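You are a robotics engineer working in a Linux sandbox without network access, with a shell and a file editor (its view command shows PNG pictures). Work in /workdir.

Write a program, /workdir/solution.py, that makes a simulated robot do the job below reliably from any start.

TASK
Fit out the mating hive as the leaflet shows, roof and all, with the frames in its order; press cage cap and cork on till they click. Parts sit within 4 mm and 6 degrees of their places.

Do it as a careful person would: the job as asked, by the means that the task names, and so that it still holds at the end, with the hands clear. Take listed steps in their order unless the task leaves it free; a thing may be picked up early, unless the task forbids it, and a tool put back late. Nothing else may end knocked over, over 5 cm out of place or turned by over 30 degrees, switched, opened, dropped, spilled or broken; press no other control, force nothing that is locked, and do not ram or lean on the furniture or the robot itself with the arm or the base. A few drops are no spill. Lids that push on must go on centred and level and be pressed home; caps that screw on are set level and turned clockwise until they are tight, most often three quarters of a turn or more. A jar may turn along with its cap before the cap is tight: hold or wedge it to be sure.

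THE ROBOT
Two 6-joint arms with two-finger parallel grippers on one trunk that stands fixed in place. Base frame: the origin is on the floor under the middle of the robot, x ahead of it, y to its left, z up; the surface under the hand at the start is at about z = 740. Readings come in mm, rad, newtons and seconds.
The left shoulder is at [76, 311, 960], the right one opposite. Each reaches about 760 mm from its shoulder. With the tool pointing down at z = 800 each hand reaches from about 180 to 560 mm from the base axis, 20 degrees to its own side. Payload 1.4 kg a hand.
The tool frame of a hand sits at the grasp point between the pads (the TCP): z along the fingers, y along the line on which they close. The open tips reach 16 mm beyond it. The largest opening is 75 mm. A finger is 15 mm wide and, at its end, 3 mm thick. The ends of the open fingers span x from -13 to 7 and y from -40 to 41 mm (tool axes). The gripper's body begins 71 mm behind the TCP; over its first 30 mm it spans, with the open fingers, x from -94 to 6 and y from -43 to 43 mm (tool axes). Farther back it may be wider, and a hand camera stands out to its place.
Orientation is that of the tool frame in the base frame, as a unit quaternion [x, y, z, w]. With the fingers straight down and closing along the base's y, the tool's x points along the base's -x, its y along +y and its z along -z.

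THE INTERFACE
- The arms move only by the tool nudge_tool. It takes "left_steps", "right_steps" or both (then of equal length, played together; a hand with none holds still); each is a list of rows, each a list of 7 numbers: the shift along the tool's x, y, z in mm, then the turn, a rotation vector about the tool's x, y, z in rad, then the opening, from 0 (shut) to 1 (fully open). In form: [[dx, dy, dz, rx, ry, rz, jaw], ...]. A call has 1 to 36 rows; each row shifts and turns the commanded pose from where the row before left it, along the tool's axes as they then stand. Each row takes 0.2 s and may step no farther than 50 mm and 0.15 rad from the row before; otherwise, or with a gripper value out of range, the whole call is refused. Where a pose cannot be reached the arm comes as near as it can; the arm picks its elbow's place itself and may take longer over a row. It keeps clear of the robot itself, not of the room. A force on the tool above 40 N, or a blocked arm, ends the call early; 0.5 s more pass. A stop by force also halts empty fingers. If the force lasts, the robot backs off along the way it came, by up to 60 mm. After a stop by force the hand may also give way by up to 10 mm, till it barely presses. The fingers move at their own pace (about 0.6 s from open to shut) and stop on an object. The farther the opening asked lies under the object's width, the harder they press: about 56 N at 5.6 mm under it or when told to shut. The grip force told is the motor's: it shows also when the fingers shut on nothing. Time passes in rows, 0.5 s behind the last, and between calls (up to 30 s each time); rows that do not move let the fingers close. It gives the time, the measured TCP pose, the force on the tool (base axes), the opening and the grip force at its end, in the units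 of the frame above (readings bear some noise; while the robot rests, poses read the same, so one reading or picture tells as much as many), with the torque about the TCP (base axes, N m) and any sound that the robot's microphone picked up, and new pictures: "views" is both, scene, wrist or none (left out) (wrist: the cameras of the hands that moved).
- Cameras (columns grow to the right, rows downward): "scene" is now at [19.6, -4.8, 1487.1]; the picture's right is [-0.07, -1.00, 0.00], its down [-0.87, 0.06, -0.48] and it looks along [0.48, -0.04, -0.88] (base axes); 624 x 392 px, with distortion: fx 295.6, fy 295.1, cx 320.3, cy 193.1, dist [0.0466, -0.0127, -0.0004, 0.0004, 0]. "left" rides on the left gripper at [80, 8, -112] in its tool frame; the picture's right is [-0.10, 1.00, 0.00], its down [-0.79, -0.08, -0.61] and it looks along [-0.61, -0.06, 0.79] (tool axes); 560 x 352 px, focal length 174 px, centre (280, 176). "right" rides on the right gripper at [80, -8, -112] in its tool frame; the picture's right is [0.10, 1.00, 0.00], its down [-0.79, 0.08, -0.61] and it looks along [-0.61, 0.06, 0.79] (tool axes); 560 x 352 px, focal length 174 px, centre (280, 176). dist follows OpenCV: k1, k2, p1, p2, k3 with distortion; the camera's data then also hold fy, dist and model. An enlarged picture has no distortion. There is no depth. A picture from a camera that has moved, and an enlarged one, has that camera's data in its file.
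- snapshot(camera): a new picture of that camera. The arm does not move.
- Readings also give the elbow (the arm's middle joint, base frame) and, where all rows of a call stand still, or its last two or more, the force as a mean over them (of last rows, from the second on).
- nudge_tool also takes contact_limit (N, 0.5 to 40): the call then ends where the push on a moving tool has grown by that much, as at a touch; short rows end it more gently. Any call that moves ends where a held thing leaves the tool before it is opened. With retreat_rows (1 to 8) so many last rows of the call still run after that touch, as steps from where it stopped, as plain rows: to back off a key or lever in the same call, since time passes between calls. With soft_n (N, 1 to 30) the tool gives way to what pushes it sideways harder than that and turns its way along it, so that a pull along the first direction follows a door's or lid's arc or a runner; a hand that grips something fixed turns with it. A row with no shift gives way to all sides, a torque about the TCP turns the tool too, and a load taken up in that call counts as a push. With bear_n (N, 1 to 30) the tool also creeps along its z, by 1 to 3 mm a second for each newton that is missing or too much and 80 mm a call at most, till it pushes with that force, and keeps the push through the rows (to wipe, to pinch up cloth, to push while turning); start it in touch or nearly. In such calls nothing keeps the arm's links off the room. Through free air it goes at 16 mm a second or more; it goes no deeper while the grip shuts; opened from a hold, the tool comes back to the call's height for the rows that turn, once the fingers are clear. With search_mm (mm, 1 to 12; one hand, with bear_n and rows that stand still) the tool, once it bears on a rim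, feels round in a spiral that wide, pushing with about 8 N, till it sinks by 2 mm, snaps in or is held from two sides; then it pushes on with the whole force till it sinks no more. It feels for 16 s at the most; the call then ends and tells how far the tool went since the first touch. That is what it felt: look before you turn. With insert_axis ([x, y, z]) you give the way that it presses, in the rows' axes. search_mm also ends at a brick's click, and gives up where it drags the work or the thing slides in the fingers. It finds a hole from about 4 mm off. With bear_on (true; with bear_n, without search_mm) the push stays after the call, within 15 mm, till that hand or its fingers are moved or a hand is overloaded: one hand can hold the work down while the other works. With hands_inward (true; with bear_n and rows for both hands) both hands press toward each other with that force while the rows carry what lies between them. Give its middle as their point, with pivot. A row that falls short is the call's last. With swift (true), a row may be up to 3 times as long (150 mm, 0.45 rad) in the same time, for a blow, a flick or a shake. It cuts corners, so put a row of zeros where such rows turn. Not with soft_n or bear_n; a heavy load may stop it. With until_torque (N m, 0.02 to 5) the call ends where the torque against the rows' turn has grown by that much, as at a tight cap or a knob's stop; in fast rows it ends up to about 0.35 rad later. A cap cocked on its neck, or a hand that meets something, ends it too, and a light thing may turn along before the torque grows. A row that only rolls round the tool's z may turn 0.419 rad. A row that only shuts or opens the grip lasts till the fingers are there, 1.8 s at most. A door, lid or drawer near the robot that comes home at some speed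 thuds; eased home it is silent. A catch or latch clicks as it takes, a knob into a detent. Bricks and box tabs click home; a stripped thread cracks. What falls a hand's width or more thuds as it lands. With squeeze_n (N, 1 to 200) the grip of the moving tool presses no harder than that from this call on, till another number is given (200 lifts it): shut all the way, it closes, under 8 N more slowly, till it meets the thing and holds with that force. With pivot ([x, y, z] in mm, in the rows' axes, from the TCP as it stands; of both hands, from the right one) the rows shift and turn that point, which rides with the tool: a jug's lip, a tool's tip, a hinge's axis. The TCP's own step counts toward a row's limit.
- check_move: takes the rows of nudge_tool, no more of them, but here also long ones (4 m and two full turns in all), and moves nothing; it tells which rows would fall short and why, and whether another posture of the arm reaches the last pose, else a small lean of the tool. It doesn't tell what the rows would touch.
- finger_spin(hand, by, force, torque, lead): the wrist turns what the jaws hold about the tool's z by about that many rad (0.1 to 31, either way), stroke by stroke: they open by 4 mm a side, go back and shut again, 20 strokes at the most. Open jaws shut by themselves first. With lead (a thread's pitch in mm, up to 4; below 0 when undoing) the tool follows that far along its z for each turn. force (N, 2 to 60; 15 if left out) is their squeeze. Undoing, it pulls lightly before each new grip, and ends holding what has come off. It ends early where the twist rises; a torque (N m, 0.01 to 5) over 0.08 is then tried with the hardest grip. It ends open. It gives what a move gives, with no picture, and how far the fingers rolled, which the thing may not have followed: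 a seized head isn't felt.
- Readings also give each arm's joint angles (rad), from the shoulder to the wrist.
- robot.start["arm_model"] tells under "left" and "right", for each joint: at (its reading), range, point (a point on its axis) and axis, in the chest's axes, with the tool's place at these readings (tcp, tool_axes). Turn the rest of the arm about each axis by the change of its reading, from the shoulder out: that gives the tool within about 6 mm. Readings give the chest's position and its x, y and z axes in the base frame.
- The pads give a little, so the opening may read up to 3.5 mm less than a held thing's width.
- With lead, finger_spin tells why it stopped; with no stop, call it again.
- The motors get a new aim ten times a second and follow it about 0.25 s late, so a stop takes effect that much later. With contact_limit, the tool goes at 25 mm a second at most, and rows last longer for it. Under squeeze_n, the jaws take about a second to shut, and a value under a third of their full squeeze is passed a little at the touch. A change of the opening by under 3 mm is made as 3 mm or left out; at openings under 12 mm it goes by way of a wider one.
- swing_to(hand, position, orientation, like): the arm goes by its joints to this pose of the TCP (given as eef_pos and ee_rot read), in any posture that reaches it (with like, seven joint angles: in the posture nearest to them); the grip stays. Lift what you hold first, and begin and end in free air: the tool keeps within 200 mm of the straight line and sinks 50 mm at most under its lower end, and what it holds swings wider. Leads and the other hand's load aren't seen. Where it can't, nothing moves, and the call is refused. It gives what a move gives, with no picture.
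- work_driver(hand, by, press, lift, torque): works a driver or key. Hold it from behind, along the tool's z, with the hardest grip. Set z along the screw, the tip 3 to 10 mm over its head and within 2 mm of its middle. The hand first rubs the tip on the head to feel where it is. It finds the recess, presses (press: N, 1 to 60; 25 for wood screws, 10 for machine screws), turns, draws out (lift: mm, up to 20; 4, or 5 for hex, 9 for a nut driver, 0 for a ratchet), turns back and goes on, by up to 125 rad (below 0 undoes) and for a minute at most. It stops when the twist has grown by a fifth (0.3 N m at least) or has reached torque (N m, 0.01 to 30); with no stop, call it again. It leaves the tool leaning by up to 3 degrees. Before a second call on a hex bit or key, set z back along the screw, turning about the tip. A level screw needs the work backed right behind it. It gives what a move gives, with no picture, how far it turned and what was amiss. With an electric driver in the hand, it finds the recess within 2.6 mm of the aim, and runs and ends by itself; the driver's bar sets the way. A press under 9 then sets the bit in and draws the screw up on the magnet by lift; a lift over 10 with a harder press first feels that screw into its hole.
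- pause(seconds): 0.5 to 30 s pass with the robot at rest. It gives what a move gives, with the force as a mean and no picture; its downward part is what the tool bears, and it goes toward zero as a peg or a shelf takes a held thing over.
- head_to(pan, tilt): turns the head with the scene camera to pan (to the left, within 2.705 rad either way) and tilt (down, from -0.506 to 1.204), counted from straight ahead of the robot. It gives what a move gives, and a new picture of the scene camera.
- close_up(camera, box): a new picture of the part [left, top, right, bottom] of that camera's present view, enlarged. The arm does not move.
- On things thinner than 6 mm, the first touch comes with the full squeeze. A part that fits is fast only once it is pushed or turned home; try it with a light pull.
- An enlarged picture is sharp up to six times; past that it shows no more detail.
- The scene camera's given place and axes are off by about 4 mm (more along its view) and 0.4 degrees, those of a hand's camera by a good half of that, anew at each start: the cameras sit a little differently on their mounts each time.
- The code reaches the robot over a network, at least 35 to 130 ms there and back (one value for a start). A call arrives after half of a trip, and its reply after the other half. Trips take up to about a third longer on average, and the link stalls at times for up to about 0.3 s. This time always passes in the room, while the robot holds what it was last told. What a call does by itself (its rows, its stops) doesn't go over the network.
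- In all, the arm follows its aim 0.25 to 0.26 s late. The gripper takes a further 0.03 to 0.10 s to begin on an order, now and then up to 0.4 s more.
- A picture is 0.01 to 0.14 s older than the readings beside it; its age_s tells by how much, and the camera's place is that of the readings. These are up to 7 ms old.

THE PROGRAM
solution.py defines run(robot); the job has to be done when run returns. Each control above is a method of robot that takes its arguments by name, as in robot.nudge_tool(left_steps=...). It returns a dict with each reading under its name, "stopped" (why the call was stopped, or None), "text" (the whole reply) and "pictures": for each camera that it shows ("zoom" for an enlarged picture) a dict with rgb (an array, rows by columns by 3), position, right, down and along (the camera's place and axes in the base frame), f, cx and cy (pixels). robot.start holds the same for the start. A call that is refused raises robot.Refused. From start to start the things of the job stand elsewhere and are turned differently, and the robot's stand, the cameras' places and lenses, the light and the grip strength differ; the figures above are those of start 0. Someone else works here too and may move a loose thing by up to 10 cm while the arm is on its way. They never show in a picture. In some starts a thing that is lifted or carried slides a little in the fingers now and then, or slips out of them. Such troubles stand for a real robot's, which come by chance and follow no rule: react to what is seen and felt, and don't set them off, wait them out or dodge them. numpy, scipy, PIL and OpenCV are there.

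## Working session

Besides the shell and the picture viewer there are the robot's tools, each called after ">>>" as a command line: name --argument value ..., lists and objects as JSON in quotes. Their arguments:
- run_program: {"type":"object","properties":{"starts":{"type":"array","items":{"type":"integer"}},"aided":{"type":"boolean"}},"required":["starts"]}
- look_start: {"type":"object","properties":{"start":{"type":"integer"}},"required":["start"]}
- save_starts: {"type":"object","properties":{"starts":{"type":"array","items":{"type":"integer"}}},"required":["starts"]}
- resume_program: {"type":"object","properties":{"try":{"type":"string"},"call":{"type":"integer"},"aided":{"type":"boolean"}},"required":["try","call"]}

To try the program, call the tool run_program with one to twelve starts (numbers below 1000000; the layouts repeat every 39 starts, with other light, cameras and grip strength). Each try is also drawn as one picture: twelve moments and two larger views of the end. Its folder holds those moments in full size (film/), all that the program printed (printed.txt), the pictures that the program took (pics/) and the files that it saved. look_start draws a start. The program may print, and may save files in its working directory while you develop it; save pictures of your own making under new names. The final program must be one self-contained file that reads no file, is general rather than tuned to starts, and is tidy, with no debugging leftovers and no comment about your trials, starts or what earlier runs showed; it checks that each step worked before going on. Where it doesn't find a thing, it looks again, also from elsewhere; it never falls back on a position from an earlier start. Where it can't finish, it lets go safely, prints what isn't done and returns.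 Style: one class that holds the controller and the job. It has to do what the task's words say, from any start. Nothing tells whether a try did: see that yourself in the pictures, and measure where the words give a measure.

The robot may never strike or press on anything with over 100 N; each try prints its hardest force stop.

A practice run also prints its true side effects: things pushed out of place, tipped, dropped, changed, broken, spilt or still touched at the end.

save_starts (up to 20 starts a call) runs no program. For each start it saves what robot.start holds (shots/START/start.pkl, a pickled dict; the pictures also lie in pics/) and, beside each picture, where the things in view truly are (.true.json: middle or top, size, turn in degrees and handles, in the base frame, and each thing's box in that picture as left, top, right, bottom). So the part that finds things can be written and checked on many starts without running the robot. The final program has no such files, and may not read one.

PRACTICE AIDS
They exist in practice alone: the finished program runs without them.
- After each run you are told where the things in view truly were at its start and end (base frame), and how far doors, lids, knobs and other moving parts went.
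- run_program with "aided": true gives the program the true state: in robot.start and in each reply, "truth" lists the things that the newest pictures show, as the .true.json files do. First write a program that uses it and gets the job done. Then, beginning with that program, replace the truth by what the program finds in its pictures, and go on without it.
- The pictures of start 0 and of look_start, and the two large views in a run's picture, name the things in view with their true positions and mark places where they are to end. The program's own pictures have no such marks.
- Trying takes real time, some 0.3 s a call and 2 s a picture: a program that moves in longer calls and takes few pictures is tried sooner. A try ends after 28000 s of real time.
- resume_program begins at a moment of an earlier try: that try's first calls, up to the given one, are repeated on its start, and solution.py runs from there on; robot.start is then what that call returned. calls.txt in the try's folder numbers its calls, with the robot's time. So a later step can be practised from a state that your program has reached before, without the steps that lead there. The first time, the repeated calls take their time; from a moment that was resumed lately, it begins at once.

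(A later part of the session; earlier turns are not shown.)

```bash
cd /workdir && cat src/00*.py src/10_geometry.py src/20_arm.py src/30_shapes.py 2>/dev/null
```

```text
"""Fits out a mating hive with two arms.

Every part is known by its shape. The cameras find the shapes, a planner picks grasps and paths
that keep clear of them, and each step is checked in pictures before the next one begins.
Lengths are in mm, angles in rad, poses are 4x4 matrices (often stacked).
"""
from functools import cache, partial
from itertools import product
from types import SimpleNamespace as Record

import cv2
import numpy as np
from scipy.linalg import expm
from scipy.sparse import csr_matrix
from scipy.sparse.csgraph import dijkstra
from scipy.spatial import ConvexHull
from scipy.spatial.transform import Rotation

X, Y, Z = np.eye(3)
DEG = np.pi / 180
TABLE = 740.0


# ---------------------------------------------------------------- poses

def pose(place=(0, 0, 0), turn=(0, 0, 0)):
    """Pose from a position and a rotation vector."""
    place, turn = np.broadcast_arrays(np.asarray(place, float), np.asarray(turn, float))
    out = np.zeros(place.shape[:-1] + (4, 4))
    out[..., :3, :3] = Rotation.from_rotvec(turn.reshape(-1, 3).copy()).as_matrix().reshape(place.shape + (3,))
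    out[..., :3, 3] = place
    out[..., 3, 3] = 1
    return out


def spin(axis, angle):
    return pose(turn=np.multiply.outer(angle, axis))


def frame_of(place, y_axis, z_axis):
    """Pose from its position and two of its axes."""
    z_axis = unit(z_axis)
    x_axis = unit(np.cross(y_axis, z_axis))
    out = pose(place)
    out[:3, :3] = np.c_[x_axis, np.cross(z_axis, x_axis), z_axis]
    return out


def unit(vector):
    return vector / (np.linalg.norm(vector, axis=-1, keepdims=True) + 1e-12)


def inverse(at):
    return np.linalg.inv(at)


def carry(at, points):
    """Points given in a frame, as seen from outside it."""
    return np.asarray(points) @ np.swapaxes(at[..., :3, :3], -1, -2) + (
        at[..., None, :3, 3] if np.ndim(points) > 1 else at[..., :3, 3])


def turn_of(at):
    return Rotation.from_matrix(at[..., :3, :3]).as_rotvec()


def heading(at):
    return np.arctan2(at[..., 1, 0], at[..., 0, 0])


def wrap(angle):
    return (angle + np.pi) % (2 * np.pi) - np.pi


def between(start, end, share):
    """Poses part of the way from one pose to another."""
    share = np.asarray(share)[..., None]
    out = start @ pose(turn=share * turn_of(inverse(start) @ end))
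    out[..., :3, 3] = start[:3, 3] + share * (end[:3, 3] - start[:3, 3])
    return out


def freedoms(at, spreads):
    """Twists (base axes, as columns) for shifts along and turns about a frame's axes, each of its spread."""
    axes = at[:3, :3]
    twists = np.block([[axes, np.cross(at[:3, 3], axes.T).T], [np.zeros((3, 3)), axes]]) * spreads
    return twists[:, np.asarray(spreads) > 0]


def motion(twist):
    rate = np.zeros((4, 4))
    rate[:3, :3], rate[:3, 3] = np.cross(twist[3:], np.eye(3)).T, twist[:3]
    return expm(rate)


# ---------------------------------------------------------------- the arms

SIDE = {"left": 1, "right": -1}
OTHER = {"left": "right", "right": "left"}
UPPER_ARM, FOREARM, WRIST_LINK, ELBOW_CRANK = 264.0, 252.25, 74.0, 0.24
WRIST_TO_TCP = np.array([44, 0, 166.3])
JOINT_LOW = np.array([-2.5, -1.536, 0.035, -1.536, -1.536, -2.059])
JOINT_HIGH = np.array([2.5, 2.059, 3.054, 1.536, 1.536, 2.059])
FULL_OPENING = 75.0


def shoulder(hand):
    return np.array([60, 300 * SIDE[hand], 960.0])


def arm_points(hand, q):
    """Shoulder, elbow and the two wrist joints for joint angles (yaw, shoulder, elbow, pitch, lean, roll)."""
    upper = np.pi / 2 - q[..., 1]
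    slopes = np.stack([0 * upper, upper, upper + ELBOW_CRANK - q[..., 2], upper - q[..., 2] - q[..., 3]], -1)
    lengths = np.array([20, UPPER_ARM, FOREARM, WRIST_LINK])
    out, up = np.cumsum(lengths * np.cos(slopes), -1), np.cumsum(lengths * np.sin(slopes), -1)
    return shoulder(hand) + np.stack([out * np.cos(q[..., :1]), out * np.sin(q[..., :1]), up], -1)


def forward(hand, q):
    """Tool pose for joint angles."""
    at = (spin(Z, q[..., 0]) @ spin(Y, q[..., 1] + q[..., 2] + q[..., 3] - np.pi) @ spin(X, q[..., 4])
          @ spin(Y, np.pi) @ spin(Z, q[..., 5]))
    at[..., :3, 3] = arm_points(hand, q)[..., 3, :] + at[..., :3, :3] @ WRIST_TO_TCP
    return at


def solve(hand, at):
    """Joint angles for a tool pose, and the room (rad) they leave to the nearest limit; below 0 if out of reach."""
    axes = at[..., :3, :3]
    wrist = at[..., :3, 3] - axes @ WRIST_TO_TCP - shoulder(hand)
    yaw = np.arctan2(wrist[..., 1], wrist[..., 0])
    cos, sin = np.cos(yaw)[..., None], np.sin(yaw)[..., None]
    ahead, aside = cos * axes[..., 0, :] + sin * axes[..., 1, :], cos * axes[..., 1, :] - sin * axes[..., 0, :]
    slope = np.arctan2(axes[..., 2, 2], ahead[..., 2])
    out = np.hypot(wrist[..., 0], wrist[..., 1]) - 20 - WRIST_LINK * np.cos(slope)
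    up = wrist[..., 2] - WRIST_LINK * np.sin(slope)
    stretch = (out ** 2 + up ** 2 - UPPER_ARM ** 2 - FOREARM ** 2) / (2 * UPPER_ARM * FOREARM)
    bend = np.arccos(stretch.clip(-1, 1))
    upper = np.arctan2(up, out) + np.arctan2(FOREARM * np.sin(bend), UPPER_ARM + FOREARM * np.cos(bend))
    q = np.stack([yaw, np.pi / 2 - upper, bend + ELBOW_CRANK, wrap(upper - bend - ELBOW_CRANK - slope),
                  np.arcsin(aside[..., 2].clip(-1, 1)), np.arctan2(aside[..., 0], aside[..., 1])], -1)
    return q, np.minimum(np.minimum(q - JOINT_LOW, JOINT_HIGH - q).min(-1), 1.2 * (1 - stretch))


def joint_twists(hand, q):
    """The twist (base axes, as columns) that each joint gives the tool."""
    at, (base, elbow, pitch, wrist) = forward(hand, q), arm_points(hand, q)
    aside = np.array([-np.sin(q[0]), np.cos(q[0]), 0])
    axes = np.array([Z, aside, aside, aside, np.cross(aside, unit(pitch - wrist)), at[:3, 2]])
    return np.c_[np.cross([shoulder(hand), base, elbow, pitch, wrist, wrist], axes), axes].T


FINGER = [(x, z, radius) for z, radius, xs in (
    (14.5, 1.5, (4.5, 0, -4.5)), (7, 2, (4, -4, -13)), (-1, 2.7, (3.5, -5, -14, -22)), (-10, 4.2, (2, -9, -20, -30)),
    (-21, 6.8, (0, -13, -26, -39)), (-33, 9.5, (-3, -20, -37, -54)), (-48, 12, (-5, -24, -44, -64, -84))) for x in xs]
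HAND = np.array([(x, side * radius, z, radius) for x, z, radius in FINGER for side in (1, -1)]
                + [(x, y, -69, 14) for x in (-6, -31, -57, -82) for y in (-30, 0, 30)]
                + [(-44, 0, z, 32) for z in (-100, -135, -166)] + [(x, 0, -117, 9) for x in (0, 20, 40, 60)]
                + [(-82, 0, -92, 16), (81, 8, -116, 18)], float)
PARTING = np.outer(np.r_[[0.5, -0.5] * len(FINGER), np.zeros(len(HAND) - 2 * len(FINGER))], [0, 1, 0, 0])


def hand_balls(hand, opening):
    """Balls (x, y, z, radius; tool axes) that fill the fingers, the gripper's body and its camera."""
    return (HAND + np.multiply.outer(opening, PARTING)) * [1, SIDE[hand], 1, 1]


def arm_balls(hand, q):
    """Balls (base frame) that fill the links from the shoulder to the wrist."""
    points = arm_points(hand, q)
    along = [(0, 0.3, 42), (0, 0.55, 42), (0, 0.8, 42), (0, 1, 48), (1, 0.2, 45), (1, 0.4, 42), (1, 0.6, 40),
             (1, 0.8, 38), (1, 1, 42), (2, 0.6, 38)]
    link, share, radius = (np.array(column) for column in zip(*along))
    middle = points[..., link, :] + share[:, None] * (points[..., link + 1, :] - points[..., link, :])
    return np.concatenate([middle, np.broadcast_to(radius[:, None], middle.shape[:-1] + (1,))], -1)


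def carry_balls(at, balls):
    middle = carry(at, balls[..., :3])
    return np.concatenate([middle, np.broadcast_to(balls[..., 3:], middle.shape[:-1] + (1,))], -1)


# ---------------------------------------------------------------- shapes of the things
# A shape is a list of convex pieces. Its origin lies in the middle of its foot.

# Lightness and two hues of a face that looks up, counted from the table's; then how much each varies.
COLOURS = {
    "table": (0, 0, 0, 0.22, 0.035, 0.04), "yellow": (0.45, -0.18, 0.13, 0.33, 0.05, 0.09),
    "wood": (0.46, -0.075, -0.035, 0.2, 0.03, 0.035), "ply": (0.46, -0.14, -0.1, 0.22, 0.035, 0.04),
    "oak": (0.22, -0.03, 0.01, 0.25, 0.04, 0.05), "dark": (-0.45, 0.01, -0.1, 0.3, 0.07, 0.08),
    "comb": (-0.5, 0, 0.15, 0.4, 0.1, 0.12), "green": (0, -0.8, -0.25, 0.4, 0.2, 0.07),
    "white": (0.7, -0.28, -0.29, 0.33, 0.04, 0.05), "red": (-0.1, 0.75, -0.02, 0.25, 0.17, 0.12),
    "cork": (0.39, -0.07, -0.03, 0.15, 0.025, 0.03), "steel": (0.45, -0.26, -0.27, 0.42, 0.08, 0.09),
    "zinc": (0.32, -0.32, -0.33, 0.25, 0.04, 0.05), "paper": (0.7, -0.26, -0.26, 0.3, 0.04, 0.05),
    "lemon": (0.53, -0.15, 0.41, 0.15, 0.04, 0.1), "orange": (0.18, 0.45, 0.34, 0.15, 0.07, 0.1),
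    "brown": (-0.39, 0.05, -0.05, 0.2, 0.05, 0.06)}
SIDE_SHADE = np.array([-0.45, 0.07, 0.09])
PAINT = {name: number for number, name in enumerate(COLOURS)}


def piece(corners, colour):
    corners = np.array(corners, float)
    equations = ConvexHull(corners).equations
    planes = equations[np.unique(equations.round(4) + 0.0, axis=0, return_index=True)[1]]
    touches = np.abs(corners @ planes[:, :3].T + planes[:, 3]) < 0.01
    edges = [(corners[i], corners[j], *planes[touches[i] & touches[j], :3][:2])
             for i in range(len(corners)) for j in range(i) if (touches[i] & touches[j]).sum() > 1]
    low, high = corners.min(0), corners.max(0)
    return Record(corners=corners, planes=planes, edges=np.array(edges), paint=PAINT[colour],
                  middle=(low + high) / 2, half=(high - low) / 2, round=len(corners) > 8)


def block(xs, ys, zs, colour):
    return [piece(list(product(*[(-v, v) if np.isscalar(v) else v for v in (xs, ys)], zs)), colour)]


def pair(xs, ys, zs, colour, axis):
    """A block and its mirror image across an axis."""
    first = block(xs, ys, zs, colour)
    return first + [piece(first[0].corners * (1 - 2 * axis), colour)]


def drum(rings, colour):
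    angles = np.arange(20) * 18 * DEG
    return [piece([(r * np.cos(a), r * np.sin(a), z) for z, r in rings for a in angles], colour)]


def sheet(xs, ys, zs, hole_xs, hole_ys, colour):
    """A board with a square hole."""
    return (block((xs[0], hole_xs[0]), ys, zs, colour) + block((hole_xs[1], xs[1]), ys, zs, colour)
            + block(hole_xs, (ys[0], hole_ys[0]), zs, colour) + block(hole_xs, (hole_ys[1], ys[1]), zs, colour))


def comb_frame(label):
    return (block(9.5, 73, (84, 94), "wood") + block(9.5, 53, (0, 8), "wood") + block(7, 53, (8, 84), "comb")
            + pair(9.5, (53, 59), (0, 84), "wood", Y) + block(9, 34.5, (94, 94.1), label))


def shape(pieces):
    corners = np.concatenate([p.corners for p in pieces])
    low, high = corners.min(0), corners.max(0)
    return Record(pieces=pieces, edges=np.concatenate([p.edges for p in pieces]),
                  hull=corners[ConvexHull(corners).vertices], middle=(low + high) / 2, half=(high - low) / 2,
                  middles=np.array([p.middle for p in pieces]), halves=np.array([p.half for p in pieces]),
                  round=np.array([p.round for p in pieces]))


TEETH = [(x - 5.5, x + 5.5) for x in -97.7 + 35.1 * np.arange(5)] + [(101, 104.6)]
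CAGE_SLOT, CORK_HOLE, PLY = (-27.5, -38.4), (75.0, 38.6), 6.0

SHAPES = {name: shape(pieces) for name, pieces in {
    "box": (block(119, 80, (16, 28), "yellow") + block(46, 80, (0, 6), "oak")
            + pair((46, 119), 80, (0, 16), "yellow", X) + pair((104.6, 119), 80, (28, 135), "yellow", X)
            + pair(104.6, (74.5, 80), (121, 135), "yellow", Y) + block(104.6, (65.5, 80), (28, 121), "yellow")
            + block(104.6, (-80, -65.5), (39, 121), "yellow") + pair((30, 104.6), (-80, -65.5), (28, 39), "yellow", X)
            + pair((34, 48), (-89, -86.5), (19, 62.5), "oak", X) + pair((41.4, 48), (-86.5, -80), (19, 62.5), "oak", X)
            + [tooth for xs in TEETH for tooth in pair(xs, (65.8, 74.5), (121, 129), "steel", Y)]),
    "guard": block(40, (-4, 0), (0, 56), "steel") + block(4, (-26, -4), (38, 56), "steel"),
    "landing board": block(45, 39.5, (0, 9), "wood") + block(7, (-37, -23), (9, 26), "wood"),
    "foundation frame": comb_frame("lemon"),
    "brood frame": comb_frame("brown"),
    "honey frame": comb_frame("orange"),
    "feeder": (pair((19.5, 23), 58, (0, 94), "green", X) + pair(19.5, (54.5, 58), (0, 94), "green", Y)
               + pair(23, (58, 73), (84, 94), "green", Y) + block(19.5, 54.5, (0, 3), "green")),
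    "float": block(17, 52, (0, 4), "oak") + drum([(4, 5.7), (84, 5.7)], "wood"),
    "crown board": (pair(119, (72.5, 80), (PLY, 30), "wood", Y) + pair((111.5, 119), 72.5, (PLY, 30), "wood", X)
                    + block(111.5, 5.5, (PLY, 28), "wood")
                    + sheet((-119, 119), (-80, 0), (0, PLY), CAGE_SLOT[0] + np.array([-6.5, 6.5]),
                            CAGE_SLOT[1] + np.array([-17.8, 17.8]), "ply")
                    + sheet((-119, 119), (0, 80), (0, PLY), CORK_HOLE[0] + np.array([-12.5, 12.5]),
                            CORK_HOLE[1] + np.array([-12.5, 12.5]), "ply")),
    "cage": block(6, 17, (0, 56), "white") + block(9, 20, (56, 65), "white") + drum([(65, 5.7), (73, 5.7)], "white"),
    "cap": drum([(0, 9.5), (12, 9.5)], "red"),
    "cork": drum([(0, 12), (10, 12)], "cork") + drum([(10, 17.8), (24, 17.8)], "cork"),
    "roof": (block(129, 90, (0, 42), "yellow") + block(129.5, 90.5, (42, 45), "zinc")
             + block(59, 8.5, (45, 66), "wood")),
    "rack": (block(125, 74, (0, 6), "dark") + pair(125, (63, 74), (84, 94), "dark", Y)
             + pair((115, 125), (63, 74), (6, 84), "dark", X) + pair((115, 125), (-74, -63), (6, 84), "dark", X)),
    "parts block": block(50, 45, (0, 24), "dark"),
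    "leaflet": block(210, 1, (0, 297), "paper"),
    "apron": block(60, (-200, -80), (0, 100), "table"),
    "hand": block((-95, 100), 45, (-200, -50), "dark") + block((-40, 10), 30, (-50, 16), "dark"),
    "robot": (block((-200, 196), 416, (872, 888), "dark") + pair((-20, 140), (220, 380), (888, 1000), "dark", Y)
              + block((-80, 70), 70, (888, 1600), "dark")),
}.items()}


SYMMETRY = {"box": 1, "guard": 1, "landing board": 1, "crown board": 1, "leaflet": 1, "cap": 24, "cork": 24}


def likenesses(kind):
    """The turns about its own upright axis that leave a thing as it was."""
    count = SYMMETRY.get(kind, 2)
    return spin(Z, np.arange(count) * 2 * np.pi / count)


def resting(kind, turn, height=TABLE):
    """A thing turned in a way and set down on a level."""
    at = pose(turn=np.array(turn) * DEG)
    at[:3, 3] = -carry(at, SHAPES[kind].middle) * [1, 1, 0]
    at[2, 3] = height - carry(at, SHAPES[kind].hull)[:, 2].min()
    return at


def body(kind, at, name=None):
    return Record(kind=kind, name=name or kind, shape=SHAPES[kind], at=at, base=None)


def middle_of(thing):
    return carry(thing.at, thing.shape.middle)


def corners_of(thing):
    return carry(thing.at, thing.shape.hull)
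```

```bash
cd /workdir && cat src/35_steps.py src/40_fit.py src/50_find.py
```

```text
# ---------------------------------------------------------------- the leaflet's steps

def step(name, base, place, way, gates, push=4, kind=None, lean=0):
    """A part and its seat on a base.

    way lists offsets from the seat, from where the part is let go outward. At a gate, given by its number
    on the way, a point of the part is about to enter something. push (N) brings the part home.
    """
    return Record(name=name, kind=kind or name, base=base, seat=pose(place), gates=gates, push=push,
                  way=pose(np.add(place, way), lean * DEG * X))


def upward(*heights):
    return np.outer(heights, Z)


def frame_step(name, x, kind=None):
    return step(name, "box", (x, 0, 37), upward(0, 18, 103, 116), {1: 84 * Z, 2: 0 * Z}, kind=kind)


CLICKING_PUSH = 33
STEPS = [
    step("landing board", "box", (0, -80.5, 6.4), [(0, 0, 0), (0, -44, 0), (0, -56, 4), (0, -60, 24)], {1: 39.5 * Y}, 5),
    # The fingers that pick the guard up leave it leaning in the mouth of its guides; its handle takes it home.
    step("guard", "box", (0, -81, 26), [(0, 1.7, 27), (0, 1.7, 42), (0, -10, 49), (0, -28, 57)], {1: 0 * Z}, 10, lean=14),
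    frame_step("foundation frame", -80.2),
    frame_step("brood frame", -45.8),
    frame_step("second brood frame", -9.3, "brood frame"),
    frame_step("honey frame", 25.1),
    frame_step("feeder", 75),
    step("float", "feeder", (0, 0, 3), upward(9, 96, 110), {1: 0 * Z}, 0),
    step("crown board", "box", (0, 0, 135), upward(0, 6, 25), {1: 0 * Z}, 0),
    step("cage", "crown board", (*CAGE_SLOT, PLY - 56), upward(8, 61, 96), {1: 0 * Z}),
    step("cork", "crown board", (*CORK_HOLE, PLY - 10), upward(0, 15, 50), {1: 0 * Z}, CLICKING_PUSH),
    step("cap", "cage", (0, 0, 65), upward(0, 13, 40), {1: 0 * Z}, CLICKING_PUSH),
    step("roof", "box", (0, 0, 127), upward(0, 44, 60), {1: 0 * Z})]

# How a thing may lie on the table (degrees about its own axes); it is set down in the first way.
RESTS = {"guard": [(60, 0, 0), (-90, 0, 0)], "leaflet": [(-26.8, 0, 0)]}


def rests_of(kind):
    return [resting(kind, turn) for turn in RESTS.get(kind, [(0, 0, 0)])]


def off_seat(kind, at, seat):
    """How a part lies off its seat, in the seat's axes: the shift of its middle, and its turn."""
    turns, middle = turn_of(inverse(seat @ likenesses(kind)) @ at), SHAPES[kind].middle
    best = np.linalg.norm(turns, axis=1).argmin()
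    return carry(inverse(seat) @ at, middle) - middle, turns[best] * [1, 1, len(turns) < 3]


# ---------------------------------------------------------------- fitting shapes to pictures

TONES = np.array([[0.33, 0.45, 0.22], [1.0, -1.0, 0.0], [0.25, 0.35, -0.6]])  # from the logs of red, green, blue
WELL_BORNE = 0.42
TABLE_TONE = np.array([4.55, 0.32, 0.34])
PAINT_TONES, PAINT_SPREADS = np.split(np.array(list(COLOURS.values())), 2, axis=1)


def tones(colours):
    return np.log(colours.clip(0) + 8) @ TONES.T


def tone_of(paint, normal):
    return PAINT_TONES[paint] + (1 - normal[..., 2:].clip(0)) * SIDE_SHADE


def camera_pose(picture):
    return frame_of(picture["position"], np.array(picture["down"]), np.array(picture["along"]))


def view_of(picture, at, blind=()):
    """A picture from a camera pose; blind lists the balls that hide parts of it."""
    blind = np.reshape(blind, (-1, 4))
    return Record(at=at, f=picture["f"], centre=np.array([picture["cx"], picture["cy"]]) - 0.5,
                  size=np.array(picture["rgb"].shape[1::-1]), table=TABLE_TONE,
                  blind=blind[np.linalg.norm(blind[:, :3] - at[:3, 3], axis=1) > 65],
                  image=cv2.GaussianBlur(picture["rgb"].astype(np.float32), (0, 0), 0.7))


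def balance(view, usual):
    """The table's tone in a view: the commonest one near the usual one."""
    spots = np.array(list(product(np.arange(260, 860, 12), np.arange(-560, 560, 12), [TABLE])))
    seen = tones(sample(view.image, project(view, spots[in_sight(view, spots)])[0]))
    tone = usual
    for _ in range(8):
        weights = np.exp(-0.5 * (((seen - tone) / [0.25, 0.035, 0.035]) ** 2).sum(1))
        tone = (weights @ seen + 40 * usual) / (weights.sum() + 40)
    return tone


def project(view, points):
    """Pixels and depths of points."""
    local = carry(inverse(view.at), points)
    return view.centre + view.f * local[..., :2] / local[..., 2:].clip(1), local[..., 2]


def sample(image, pixels):
    flat = pixels.reshape(-1, 2).astype(np.float32)
    rows = np.pad(flat, ((0, 1024 - len(flat) % 1024), (0, 0))).reshape(-1, 1024, 2)
    values = cv2.remap(image, rows, None, cv2.INTER_LINEAR, borderMode=cv2.BORDER_REPLICATE)
    return values.reshape(-1, *image.shape[2:])[:len(flat)].reshape(pixels.shape[:-1] + image.shape[2:])


def cast(eye, rays, bodies):
    """What unit rays from an eye meet first: distance, number of the body (-1 for none), paint and normal."""
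    count = len(rays)
    far, who, paint, normal = np.full(count, 1e5), np.full(count, -1), np.zeros(count, int), np.tile(Z, (count, 1))
    for number, thing in enumerate(bodies):
        origin, local = carry(inverse(thing.at), eye), rays @ thing.at[:3, :3]
        offsets = thing.shape.middles - origin
        beyond = (offsets ** 2).sum(1) - (thing.shape.halves ** 2).sum(1)
        close = (offsets @ local.T > np.sqrt(beyond.clip(0))[:, None]) | (beyond < 0)[:, None]
        for index in np.flatnonzero(close.any(1)):
            part, which = thing.shape.pieces[index], np.flatnonzero(close[index])
            slope = local[which] @ part.planes[:, :3].T + 1e-12
            cuts = -(part.planes[:, :3] @ origin + part.planes[:, 3]) / slope
            entries = np.where(slope < 0, cuts, -1e9)
            entry = entries.max(1)
            hit = (entry > 1) & (entry < np.minimum(np.where(slope < 0, 1e9, cuts).min(1), far[which]))
            which = which[hit]
            far[which], who[which], paint[which] = entry[hit], number, part.paint
            normal[which] = part.planes[entries[hit].argmax(1), :3] @ thing.at[:3, :3].T
    return far, who, paint, normal


def in_sight(view, points, border=4):
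    """Whether points lie in the picture and behind none of its blind balls."""
    pixels, depth = project(view, points)
    offsets, middles = points - view.at[:3, 3], view.blind[:, :3] - view.at[:3, 3]
    along = unit(offsets) @ middles.T
    hidden = (((middles ** 2).sum(1) - along ** 2 < view.blind[:, 3] ** 2) & (along > 0)
              & (along < np.linalg.norm(offsets, axis=-1, keepdims=True) + view.blind[:, 3]))
    return (depth > 25) & ((pixels > border) & (pixels < view.size - border)).all(-1) & ~hidden.any(-1)


def outline(view, bodies, wanted, points_each=220):
    """Points on those edges of the wanted bodies that should show, with what lies to both sides of each."""
    eye, points, tangents, owners = view.at[:3, 3], [], [], []
    for number, thing in enumerate(bodies):
        if not any(thing is other for other in wanted):
            continue
        edges = thing.shape.edges
        facing = np.einsum("ek,efk->ef", carry(inverse(thing.at), eye) - edges[:, 0], edges[:, 2:]) > 0
        sharp = (edges[:, 2] * edges[:, 3]).sum(1) < 0.7
        ends = carry(thing.at, edges[(facing.sum(1) == 1) | (facing.all(1) & sharp), :2])
        lengths = np.linalg.norm(np.diff(project(view, ends)[0], axis=1)[:, 0], axis=1).clip(0, 900)
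        step = np.clip(lengths.sum() / points_each / 2, 2.5, 14)
        marks, bounds = np.arange(step / 2, lengths.sum(), step), np.cumsum(lengths)
        edge = np.searchsorted(bounds, marks)
        tangent = ends[edge, 1] - ends[edge, 0]
        points.append(ends[edge, 1] - tangent * ((bounds[edge] - marks) / lengths[edge])[:, None])
        tangents.append(tangent)
        owners.append(np.full(len(edge), number))
    keep = in_sight(view, np.concatenate(points))
    points, tangents, owners = (np.concatenate(rows)[keep] for rows in (points, tangents, owners))
    across = unit(np.cross(points - eye, tangents))
    rays = unit(np.r_[points - 0.06 * across, points + 0.06 * across] - eye)
    far, who, paint, normal = (v.reshape(2, len(points), *v.shape[1:]) for v in cast(eye, rays, bodies))
    keep = ((np.abs(far.min(0) - np.linalg.norm(points - eye, axis=1)) < 1) & (who == owners).any(0)
            & (((normal[0] * normal[1]).sum(1) < 0.85) | (paint[0] != paint[1]) | (np.abs(far[0] - far[1]) > 2)))
    points, across = points[keep], across[keep]
    pixels, depth = project(view, points)
    flat = across @ view.at[:3, :2]
    push = across * (view.f / depth / np.linalg.norm(flat, axis=1))[:, None]
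    return Record(points=points, tangents=unit(tangents[keep]), owner=owners[keep], pixels=pixels, across=unit(flat), scale=view.f / depth,
                  slopes=np.c_[push, np.cross(points, push)], paint=paint[:, keep], normal=normal[:, keep])


def edge_weight(marks, before, after, strength):
    """How much a step in tone looks like the edge that the outline expects there."""
    wanted, spreads = tone_of(marks.paint, marks.normal)[:, :, None], PAINT_SPREADS[marks.paint][:, :, None]
    step, seen = wanted[1] - wanted[0], (after - before) * [1, 3, 3]
    misfit = np.log1p((((np.array([before, after]) - wanted) / (spreads + 0.15 * np.abs(step))) ** 2).mean(-1)).sum(0)
    step = step * [1, 3, 3]
    alike = (seen * step).sum(-1) / (np.linalg.norm(seen, axis=-1) + 0.03) / (np.linalg.norm(step, axis=-1) + 0.15)
    return 1 / (1 + np.exp(4.1 - 8 * strength / (strength + 0.1) + 0.8 * misfit - 1.3 * alike))


def crossings(view, marks, reach):
    """For each outline point the likeliest edges across it within reach: offsets (px) and weights."""
    offsets = np.arange(-reach - 4, reach + 5)
    line = marks.pixels[:, None] + offsets[:, None] * marks.across[:, None]
    aside = marks.across[:, None, ::-1] * [-1.5, 1.5]
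    colour = sum(sample(view.image, line + k * aside) for k in (-1, 0, 1)) / 3
    rise = (colour[:, 2:] - colour[:, :-2]) / (cv2.blur(colour, (5, 1))[:, 1:-1] + 8)
    strength = np.linalg.norm(rise @ TONES.T * [1, 1.5, 1.5], axis=2)
    left, middle, right = strength[:, 2:-4], strength[:, 3:-3], strength[:, 4:-2]
    tone = tones(colour) - view.table
    weight = edge_weight(marks, tone[:, 2:-6], tone[:, 6:-2], middle) * ((middle >= left) & (middle > right))
    best = np.argsort(-weight, axis=1)[:, :3 + reach // 10]
    places = offsets[4:-4] + (0.5 * (left - right) / np.minimum(left - 2 * middle + right, -1e-6)).clip(-1, 1)
    return np.take_along_axis(places, best, 1), np.take_along_axis(weight, best, 1)


def agree(slopes, places, weights, blur, worth, start, guesses):
    """Refines guesses for the unknowns till the outline lies on edges; gives the best and its covariance."""
    def pull(values, width):
        return weights * np.exp(-0.5 * ((places - (values @ slopes.T)[..., None]) / width[:, None]) ** 2)

    def merit(values, width):
        return np.log(0.1 + pull(values, width).sum(-1)) @ worth - 0.5 * ((start + values) ** 2).sum(-1)

    spread = np.sqrt(np.mean(((guesses - guesses[0]) @ slopes.T) ** 2))
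    wide = np.clip(spread / 4, 2, 7)
    values = guesses[np.argsort(-merit(guesses, np.hypot(blur, wide)))[:12]]
    values[-1] = guesses[0]
    for extra in wide * np.array([1, 0.85, 0.7, 0.55, 0.4, 0.3, 0.2, 0.1, 0, 0, 0]):
        width = np.hypot(blur, extra)
        pulls = pull(values, width)
        share = worth / width ** 2 / (0.1 + pulls.sum(-1))
        stiffness = (slopes.T * (share * pulls.sum(-1))[:, None]) @ slopes + np.eye(len(start))
        values = np.linalg.solve(stiffness, (share * (pulls * places).sum(-1) @ slopes - start)[..., None])[..., 0]
    best = merit(values, blur).argmax()
    return values[best], np.linalg.inv(stiffness[best]), pull(values[best], 1.5 * blur).max(-1)


def fit(views, bodies, wanted, play, rounds=3):
    """Moves bodies and cameras till the wanted bodies' outlines lie on the edges in the views.

    play lists what may move together, and by which twists (one standard deviation each).
    Gives the amounts of these twists, their covariance, and for each wanted body's name how well it
    is borne out (0 to 1) and by how many points.
    """
    count = sum(twists.shape[1] for _, twists in play)
    movers, column = {}, 0
    for members, twists in play:
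        for member in members:
            moves = movers.setdefault(id(member), (member, member.at, np.zeros((6, count))))[2]
            moves[:, column:column + twists.shape[1]] = twists
        column += twists.shape[1]

    def moves_of(member):
        return movers[id(member)][2] if id(member) in movers else np.zeros((6, count))

    body_moves = np.array([moves_of(thing) for thing in bodies])
    amounts, covariance, dice = np.zeros(count), np.eye(count), np.random.default_rng(0)
    owners = support = np.zeros(0)
    for stage in range(rounds if wanted else 0):
        rows = []
        for view in views:
            marks = outline(view, bodies, wanted, 220 if stage else 110)
            if len(marks.points):
                slopes = np.einsum("nt,ntk->nk", marks.slopes, body_moves[marks.owner] - moves_of(view))
                spread = np.percentile(np.linalg.norm(slopes, axis=1), 90)
                rows.append((view, marks, slopes, np.clip(2.2 * spread / 4 ** stage, 6, 70)))
        if not rows:
            break
        reach = int(max(row[3] for row in rows))
        places, weights = (np.concatenate(column) for column in zip(*[crossings(v, m, reach) for v, m, _, _ in rows]))
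        slopes, owners = np.concatenate([row[2] for row in rows]), np.concatenate([row[1].owner for row in rows])
        blur = np.hypot(0.7, 0.4 * np.concatenate([row[1].scale for row in rows]))
        guesses = dice.normal(size=((700, 60, 12)[min(stage, 2)], count)) / 4 ** stage
        guesses[0] = 0
        step, covariance, support = agree(slopes.astype(np.float32), places.astype(np.float32), weights, blur,
                                          np.full(len(blur), 0.25), amounts, guesses.astype(np.float32))
        amounts = amounts + step
        for member, start, moves in movers.values():
            member.at = motion(moves @ amounts) @ start
    borne = {thing.name: (support[owners == n].sum() / max((owners == n).sum(), 1), int((owners == n).sum()))
             for n, thing in enumerate(bodies) if any(thing is other for other in wanted)}
    return Record(amounts=amounts, covariance=covariance, borne=borne)


def support(result, *things):
    """How well a fit bears some things out, or all of them."""
    shares, counts = np.reshape([result.borne[thing.name] for thing in things] or list(result.borne.values()), (-1, 2)).T
    return shares @ counts / (counts.sum() + 8)


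def around(at, reach):
    return at[:3, 3] + reach * np.r_[np.eye(3), -np.eye(3)]


def box_around(view, points, least, most):
    """The part of a view to enlarge, within limits, so that it shows some points."""
    pixels = project(view, points)[0].clip(0, view.size)
    half = view.size / 2 * np.clip((1.15 * np.ptp(pixels, axis=0) / view.size).max(), 1 / most, 1 / least)
    middle = ((pixels.min(0) + pixels.max(0)) / 2).clip(half, view.size - half)
    return np.r_[middle - half, middle + half].round().astype(int).tolist()


def stitch(pictures):
    """One picture from enlarged parts of the same view."""
    f = np.mean([p["f"] for p in pictures])
    low = np.min([-f / p["f"] * np.array([p["cx"], p["cy"]]) for p in pictures], axis=0)
    high = np.max([f / p["f"] * (np.array(p["rgb"].shape[1::-1]) - [p["cx"], p["cy"]]) for p in pictures], axis=0)
    size = tuple(int(v) for v in high - low)
    total, weights = np.zeros((*size[::-1], 3), np.float32), np.full((*size[::-1], 1), 1e-9, np.float32)
    for p in pictures:
        k = f / p["f"]
        warp = np.array([[k, 0, k * (0.5 - p["cx"]) - low[0] - 0.5], [0, k, k * (0.5 - p["cy"]) - low[1] - 0.5]])
        weight = cv2.warpAffine(np.ones(p["rgb"].shape[:2], np.float32), warp, size, borderValue=1e-6)[..., None]
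        total += weight * cv2.warpAffine(p["rgb"], warp, size, flags=cv2.INTER_CUBIC, borderMode=cv2.BORDER_REPLICATE)
        weights += weight
    return {**pictures[0], "rgb": total / weights, "f": f, "cx": -low[0], "cy": -low[1]}


# ---------------------------------------------------------------- finding things in pictures

def colour_odds(tone, paint, side):
    """Log odds that a tone is that of a paint on a level or an upright face, and not background."""
    def density(middle, spread):
        return np.exp(-0.5 * (((tone - middle) / spread) ** 2).sum(-1)) / np.prod(spread, axis=-1)

    background = 0.7 * density(PAINT_TONES[0], PAINT_SPREADS[0]) + 40
    own = density(PAINT_TONES[paint] + np.multiply.outer(side, SIDE_SHADE), PAINT_SPREADS[paint])
    return np.log(own / background + 0.15).clip(max=2)


def faces(view, bodies, thing, count):
    """Points spread over what shows of a body's faces: where, their paint, and whether they are upright."""
    corners = project(view, carry(thing.at, thing.shape.hull))[0].clip(-2000, 3000)
    steps = np.arange(8 * count)[:, None] * [0.7549, 0.5698] % 1
    pixels = corners.min(0) + steps * np.ptp(corners, axis=0)
    rays = unit(np.c_[(pixels - view.centre) / view.f, np.ones(len(pixels))]) @ view.at[:3, :3].T
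    rays = rays[cast(view.at[:3, 3], rays, [thing])[1] == 0][:count]
    far, who, paint, normal = cast(view.at[:3, 3], rays, [thing] + [other for other in bodies if other is not thing])
    points = view.at[:3, 3] + far[:, None] * rays
    seen = (who == 0) & in_sight(view, points)
    return Record(points=points[seen], paint=paint[seen], side=normal[seen, 2] < 0.5, share=seen.sum() / max(len(rays), 1))


def proof(views, bodies, thing):
    """How well the views bear a body out: by edges and by colour (each about 0 to 1), and how much of it shows."""
    edges, colours, share = [], [], 0
    for view in views:
        marks, face = outline(view, bodies, [thing], 120), faces(view, bodies, thing, 150)
        if len(marks.points) and len(face.points):
            places, weights = crossings(view, marks, 4)
            edges += list((weights * np.exp(-0.5 * places ** 2 / (1 + (0.6 * marks.scale[:, None]) ** 2))).max(1))
            seen = tones(sample(view.image, project(view, face.points)[0])) - view.table
            off = (seen - PAINT_TONES[face.paint] - np.outer(face.side, SIDE_SHADE)) / PAINT_SPREADS[face.paint]
            colours += list(1 / (1 + ((off ** 2).mean(1) / 3) ** 2))
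            share = max(share, face.share)
    return Record(edges=sum(edges) / (len(edges) + 4), colour=sum(colours) / (len(colours) + 4), share=share)


def clues(view, known, spots):
    """A coarse copy of a view, with its tones and its edges by direction; what known bodies cover is blank."""
    shrink = min(1, 0.7 * np.median(np.linalg.norm(spots - view.at[:3, 3], axis=1)) / view.f)
    image = cv2.resize(view.image, None, fx=shrink, fy=shrink, interpolation=cv2.INTER_AREA)
    small = Record(at=view.at, f=view.f * shrink, centre=(view.centre + 0.5) * shrink - 0.5)
    covered = np.zeros(image.shape[:2], np.uint8)
    covered[[0, -1]] = covered[:, [0, -1]] = 1
    for thing in known:
        for part in thing.shape.pieces:
            pixels, depth = project(small, carry(thing.at, part.corners))
            if depth.min() > 5:
                cv2.fillConvexPoly(covered, cv2.convexHull(pixels.round().astype(np.int32)), 1)
    for pixel, depth, radius in zip(*project(small, view.blind[:, :3]), view.blind[:, 3]):
        if depth > radius:
            cv2.circle(covered, tuple(int(v) for v in pixel), int(radius * small.f / depth), 1, -1)
    small.free = 1 - cv2.dilate(covered, np.ones((5, 5), np.uint8))
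    small.tone = (tones(image) - view.table).astype(np.float32)
    gx, gy = (cv2.Sobel(small.tone * np.float32([1, 2, 2]), -1, *order) / 4 for order in ((1, 0), (0, 1)))
    xx, yy, xy = (gx * gx).sum(-1), (gy * gy).sum(-1), (gx * gy).sum(-1)
    strength, angle = np.sqrt(xx + yy), np.arctan2(2 * xy, xx - yy)
    strength = strength ** 2 / (strength ** 2 + 0.015) * small.free
    small.edges = [strength * np.exp(3 * np.cos(angle - k * np.float32(np.pi / 4)) - 3) for k in range(8)]
    return small


def candidates(view, known, kind, rests, near, reach):
    """The poses, resting in one of the given ways within reach of a place, that suit a view best."""
    radius = np.linalg.norm(SHAPES[kind].half)
    step = np.clip(radius / 11, 3, 9)
    spots = np.array(list(product(*[np.arange(c - r, c + r + 1, step) for c, r in zip(near, reach)], [0])))
    pixels, depth = project(view, spots + [0, 0, TABLE])
    spots = spots[(depth > 40) & ((pixels > -20) & (pixels < view.size + 20)).all(1)]
    if not len(spots):
        return []
    small = clues(view, known, spots + [0, 0, TABLE])
    disc = cv2.getStructuringElement(cv2.MORPH_ELLIPSE, (int(0.6 * step) * 2 + 1,) * 2)
    maps = [cv2.blur(cv2.dilate(edge, disc), (3, 3)) for edge in small.edges]
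    clutter = 0.12 + 0.8 * np.mean(maps, axis=0)
    maps = [2 * (edge - clutter) * small.free for edge in maps]
    paints = sorted({part.paint for part in SHAPES[kind].pieces})
    maps += [0.5 * colour_odds(small.tone, paint, side) * small.free for paint in paints for side in (0, 1)]
    maps, (height, width) = np.array(maps, np.float32).ravel(), small.free.shape
    lens = np.array([[small.f, 0, small.centre[0] + 0.5], [0, small.f, small.centre[1] + 0.5], [0, 0, 1]])
    lens, eye, found = lens @ view.at[:3, :3].T, view.at[:3, 3], []
    sight = eye - spots - [0, 0, TABLE]
    cells = np.round(unit(sight)[:, :2] / 0.35) @ [1, 100]
    for rest in rests:
        sweep = 2 * np.pi / (len(likenesses(kind)) if rest[2, 2] > 0.99 else 1)
        yaws = np.linspace(0, sweep, int(np.ceil(sweep * radius / step / 1.5)), endpoint=False)
        patterns = {}
        for cell in np.unique(cells):
            here = spots[cells == cell]
            base, toward = ((here - eye) @ lens.T).astype(np.float32), unit(sight[cells == cell].mean(0))
            for yaw in yaws:
                key = round(wrap(np.arctan2(toward[1], toward[0]) - yaw) / 0.4), round(np.arcsin(toward[2]) / 0.25)
                if key not in patterns:
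                    patterns[key] = pattern(kind, rest, key[0] * 0.4, key[1] * 0.25)
                marks, face = patterns[key]
                turned = spin(Z, yaw)
                ends = project(small, carry(turned, np.array([marks[0], marks[0] + marks[1]])) + here.mean(0))[0]
                layer = np.r_[np.round(np.arctan2(*(ends[1] - ends[0]).T[::-1]) * 8 / np.pi + 4) % 8,
                              8 + 2 * np.searchsorted(paints, face.paint) + face.side].astype(np.int32)
                own = (carry(turned, np.r_[marks[0], face.points]) @ lens.T).astype(np.float32)
                nearness = 1 / np.maximum(own[:, 2:] + base[:, 2], 1)
                column, row = (((own[:, k, None] + base[:, k]) * nearness).clip(0, size - 1).astype(np.int32)
                               for k, size in enumerate((width, height)))
                score = maps.take(row * width + column + (layer * height * width)[:, None]).mean(0)
                found += [(score[i], pose(here[i]) @ turned @ rest) for i in np.argsort(-score)[:2] if score[i] > 0.02]
    hull, best = SHAPES[kind].hull, []
    for _, at in sorted(found, key=lambda entry: -entry[0])[:200]:
        if all(mismatch(kind, at, other) > 2.5 * step for other in best):
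            best.append(at)
    return best


def pattern(kind, rest, azimuth, elevation):
    """Some edge points (with their directions) and face points of a resting thing, as seen from a direction."""
    thing = body(kind, rest)
    toward = np.array([np.cos(azimuth) * np.cos(elevation), np.sin(azimuth) * np.cos(elevation), np.sin(elevation)])
    view = Record(at=frame_of(carry(rest, thing.shape.middle) + 700 * toward, np.cross(toward, [0.01, 0, 1]), -toward),
                  f=1400, centre=np.full(2, 1000.0), size=np.full(2, 2000), blind=np.zeros((0, 4)))
    marks = outline(view, [thing], [thing], 60)
    some = np.linspace(0, len(marks.points) - 1, 40).astype(int)
    return (marks.points[some], marks.tangents[some]), faces(view, [thing], thing, 24)


def mismatch(kind, first, second):
    """How far the corners of a thing lie apart in two poses, allowing for its symmetry."""
    hull = SHAPES[kind].hull
    return np.linalg.norm(carry(first @ likenesses(kind), hull) - carry(second, hull), axis=-1).max(-1).min()


def on_table(thing, shift, turn):
    """The play of a thing that may slide and turn on its support."""
    return [thing], freedoms(pose(carry(thing.at, thing.shape.middle)), [shift, shift, 0, 0, 0, turn])


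def search(views, known, kind, rests, near, reach, tries=5):
    """The best supported pose of a thing near a place, with its proof; None if nothing there resembles it."""
    best = None
    for view in views:
        for at in candidates(view, known, kind, rests, near, reach)[:tries]:
            thing = body(kind, at)
            radius = np.linalg.norm(thing.shape.half)
            fit(views, known + [thing], [thing], [on_table(thing, 4, 5 / radius)], rounds=2)
            thing.proof = proof(views, known + [thing], thing)
            if best is None or credit(thing.proof) > credit(best.proof):
                best = thing
    return best


def credit(shown):
    return shown.edges * shown.colour ** 0.5 * min(1, 0.5 + shown.share)
```

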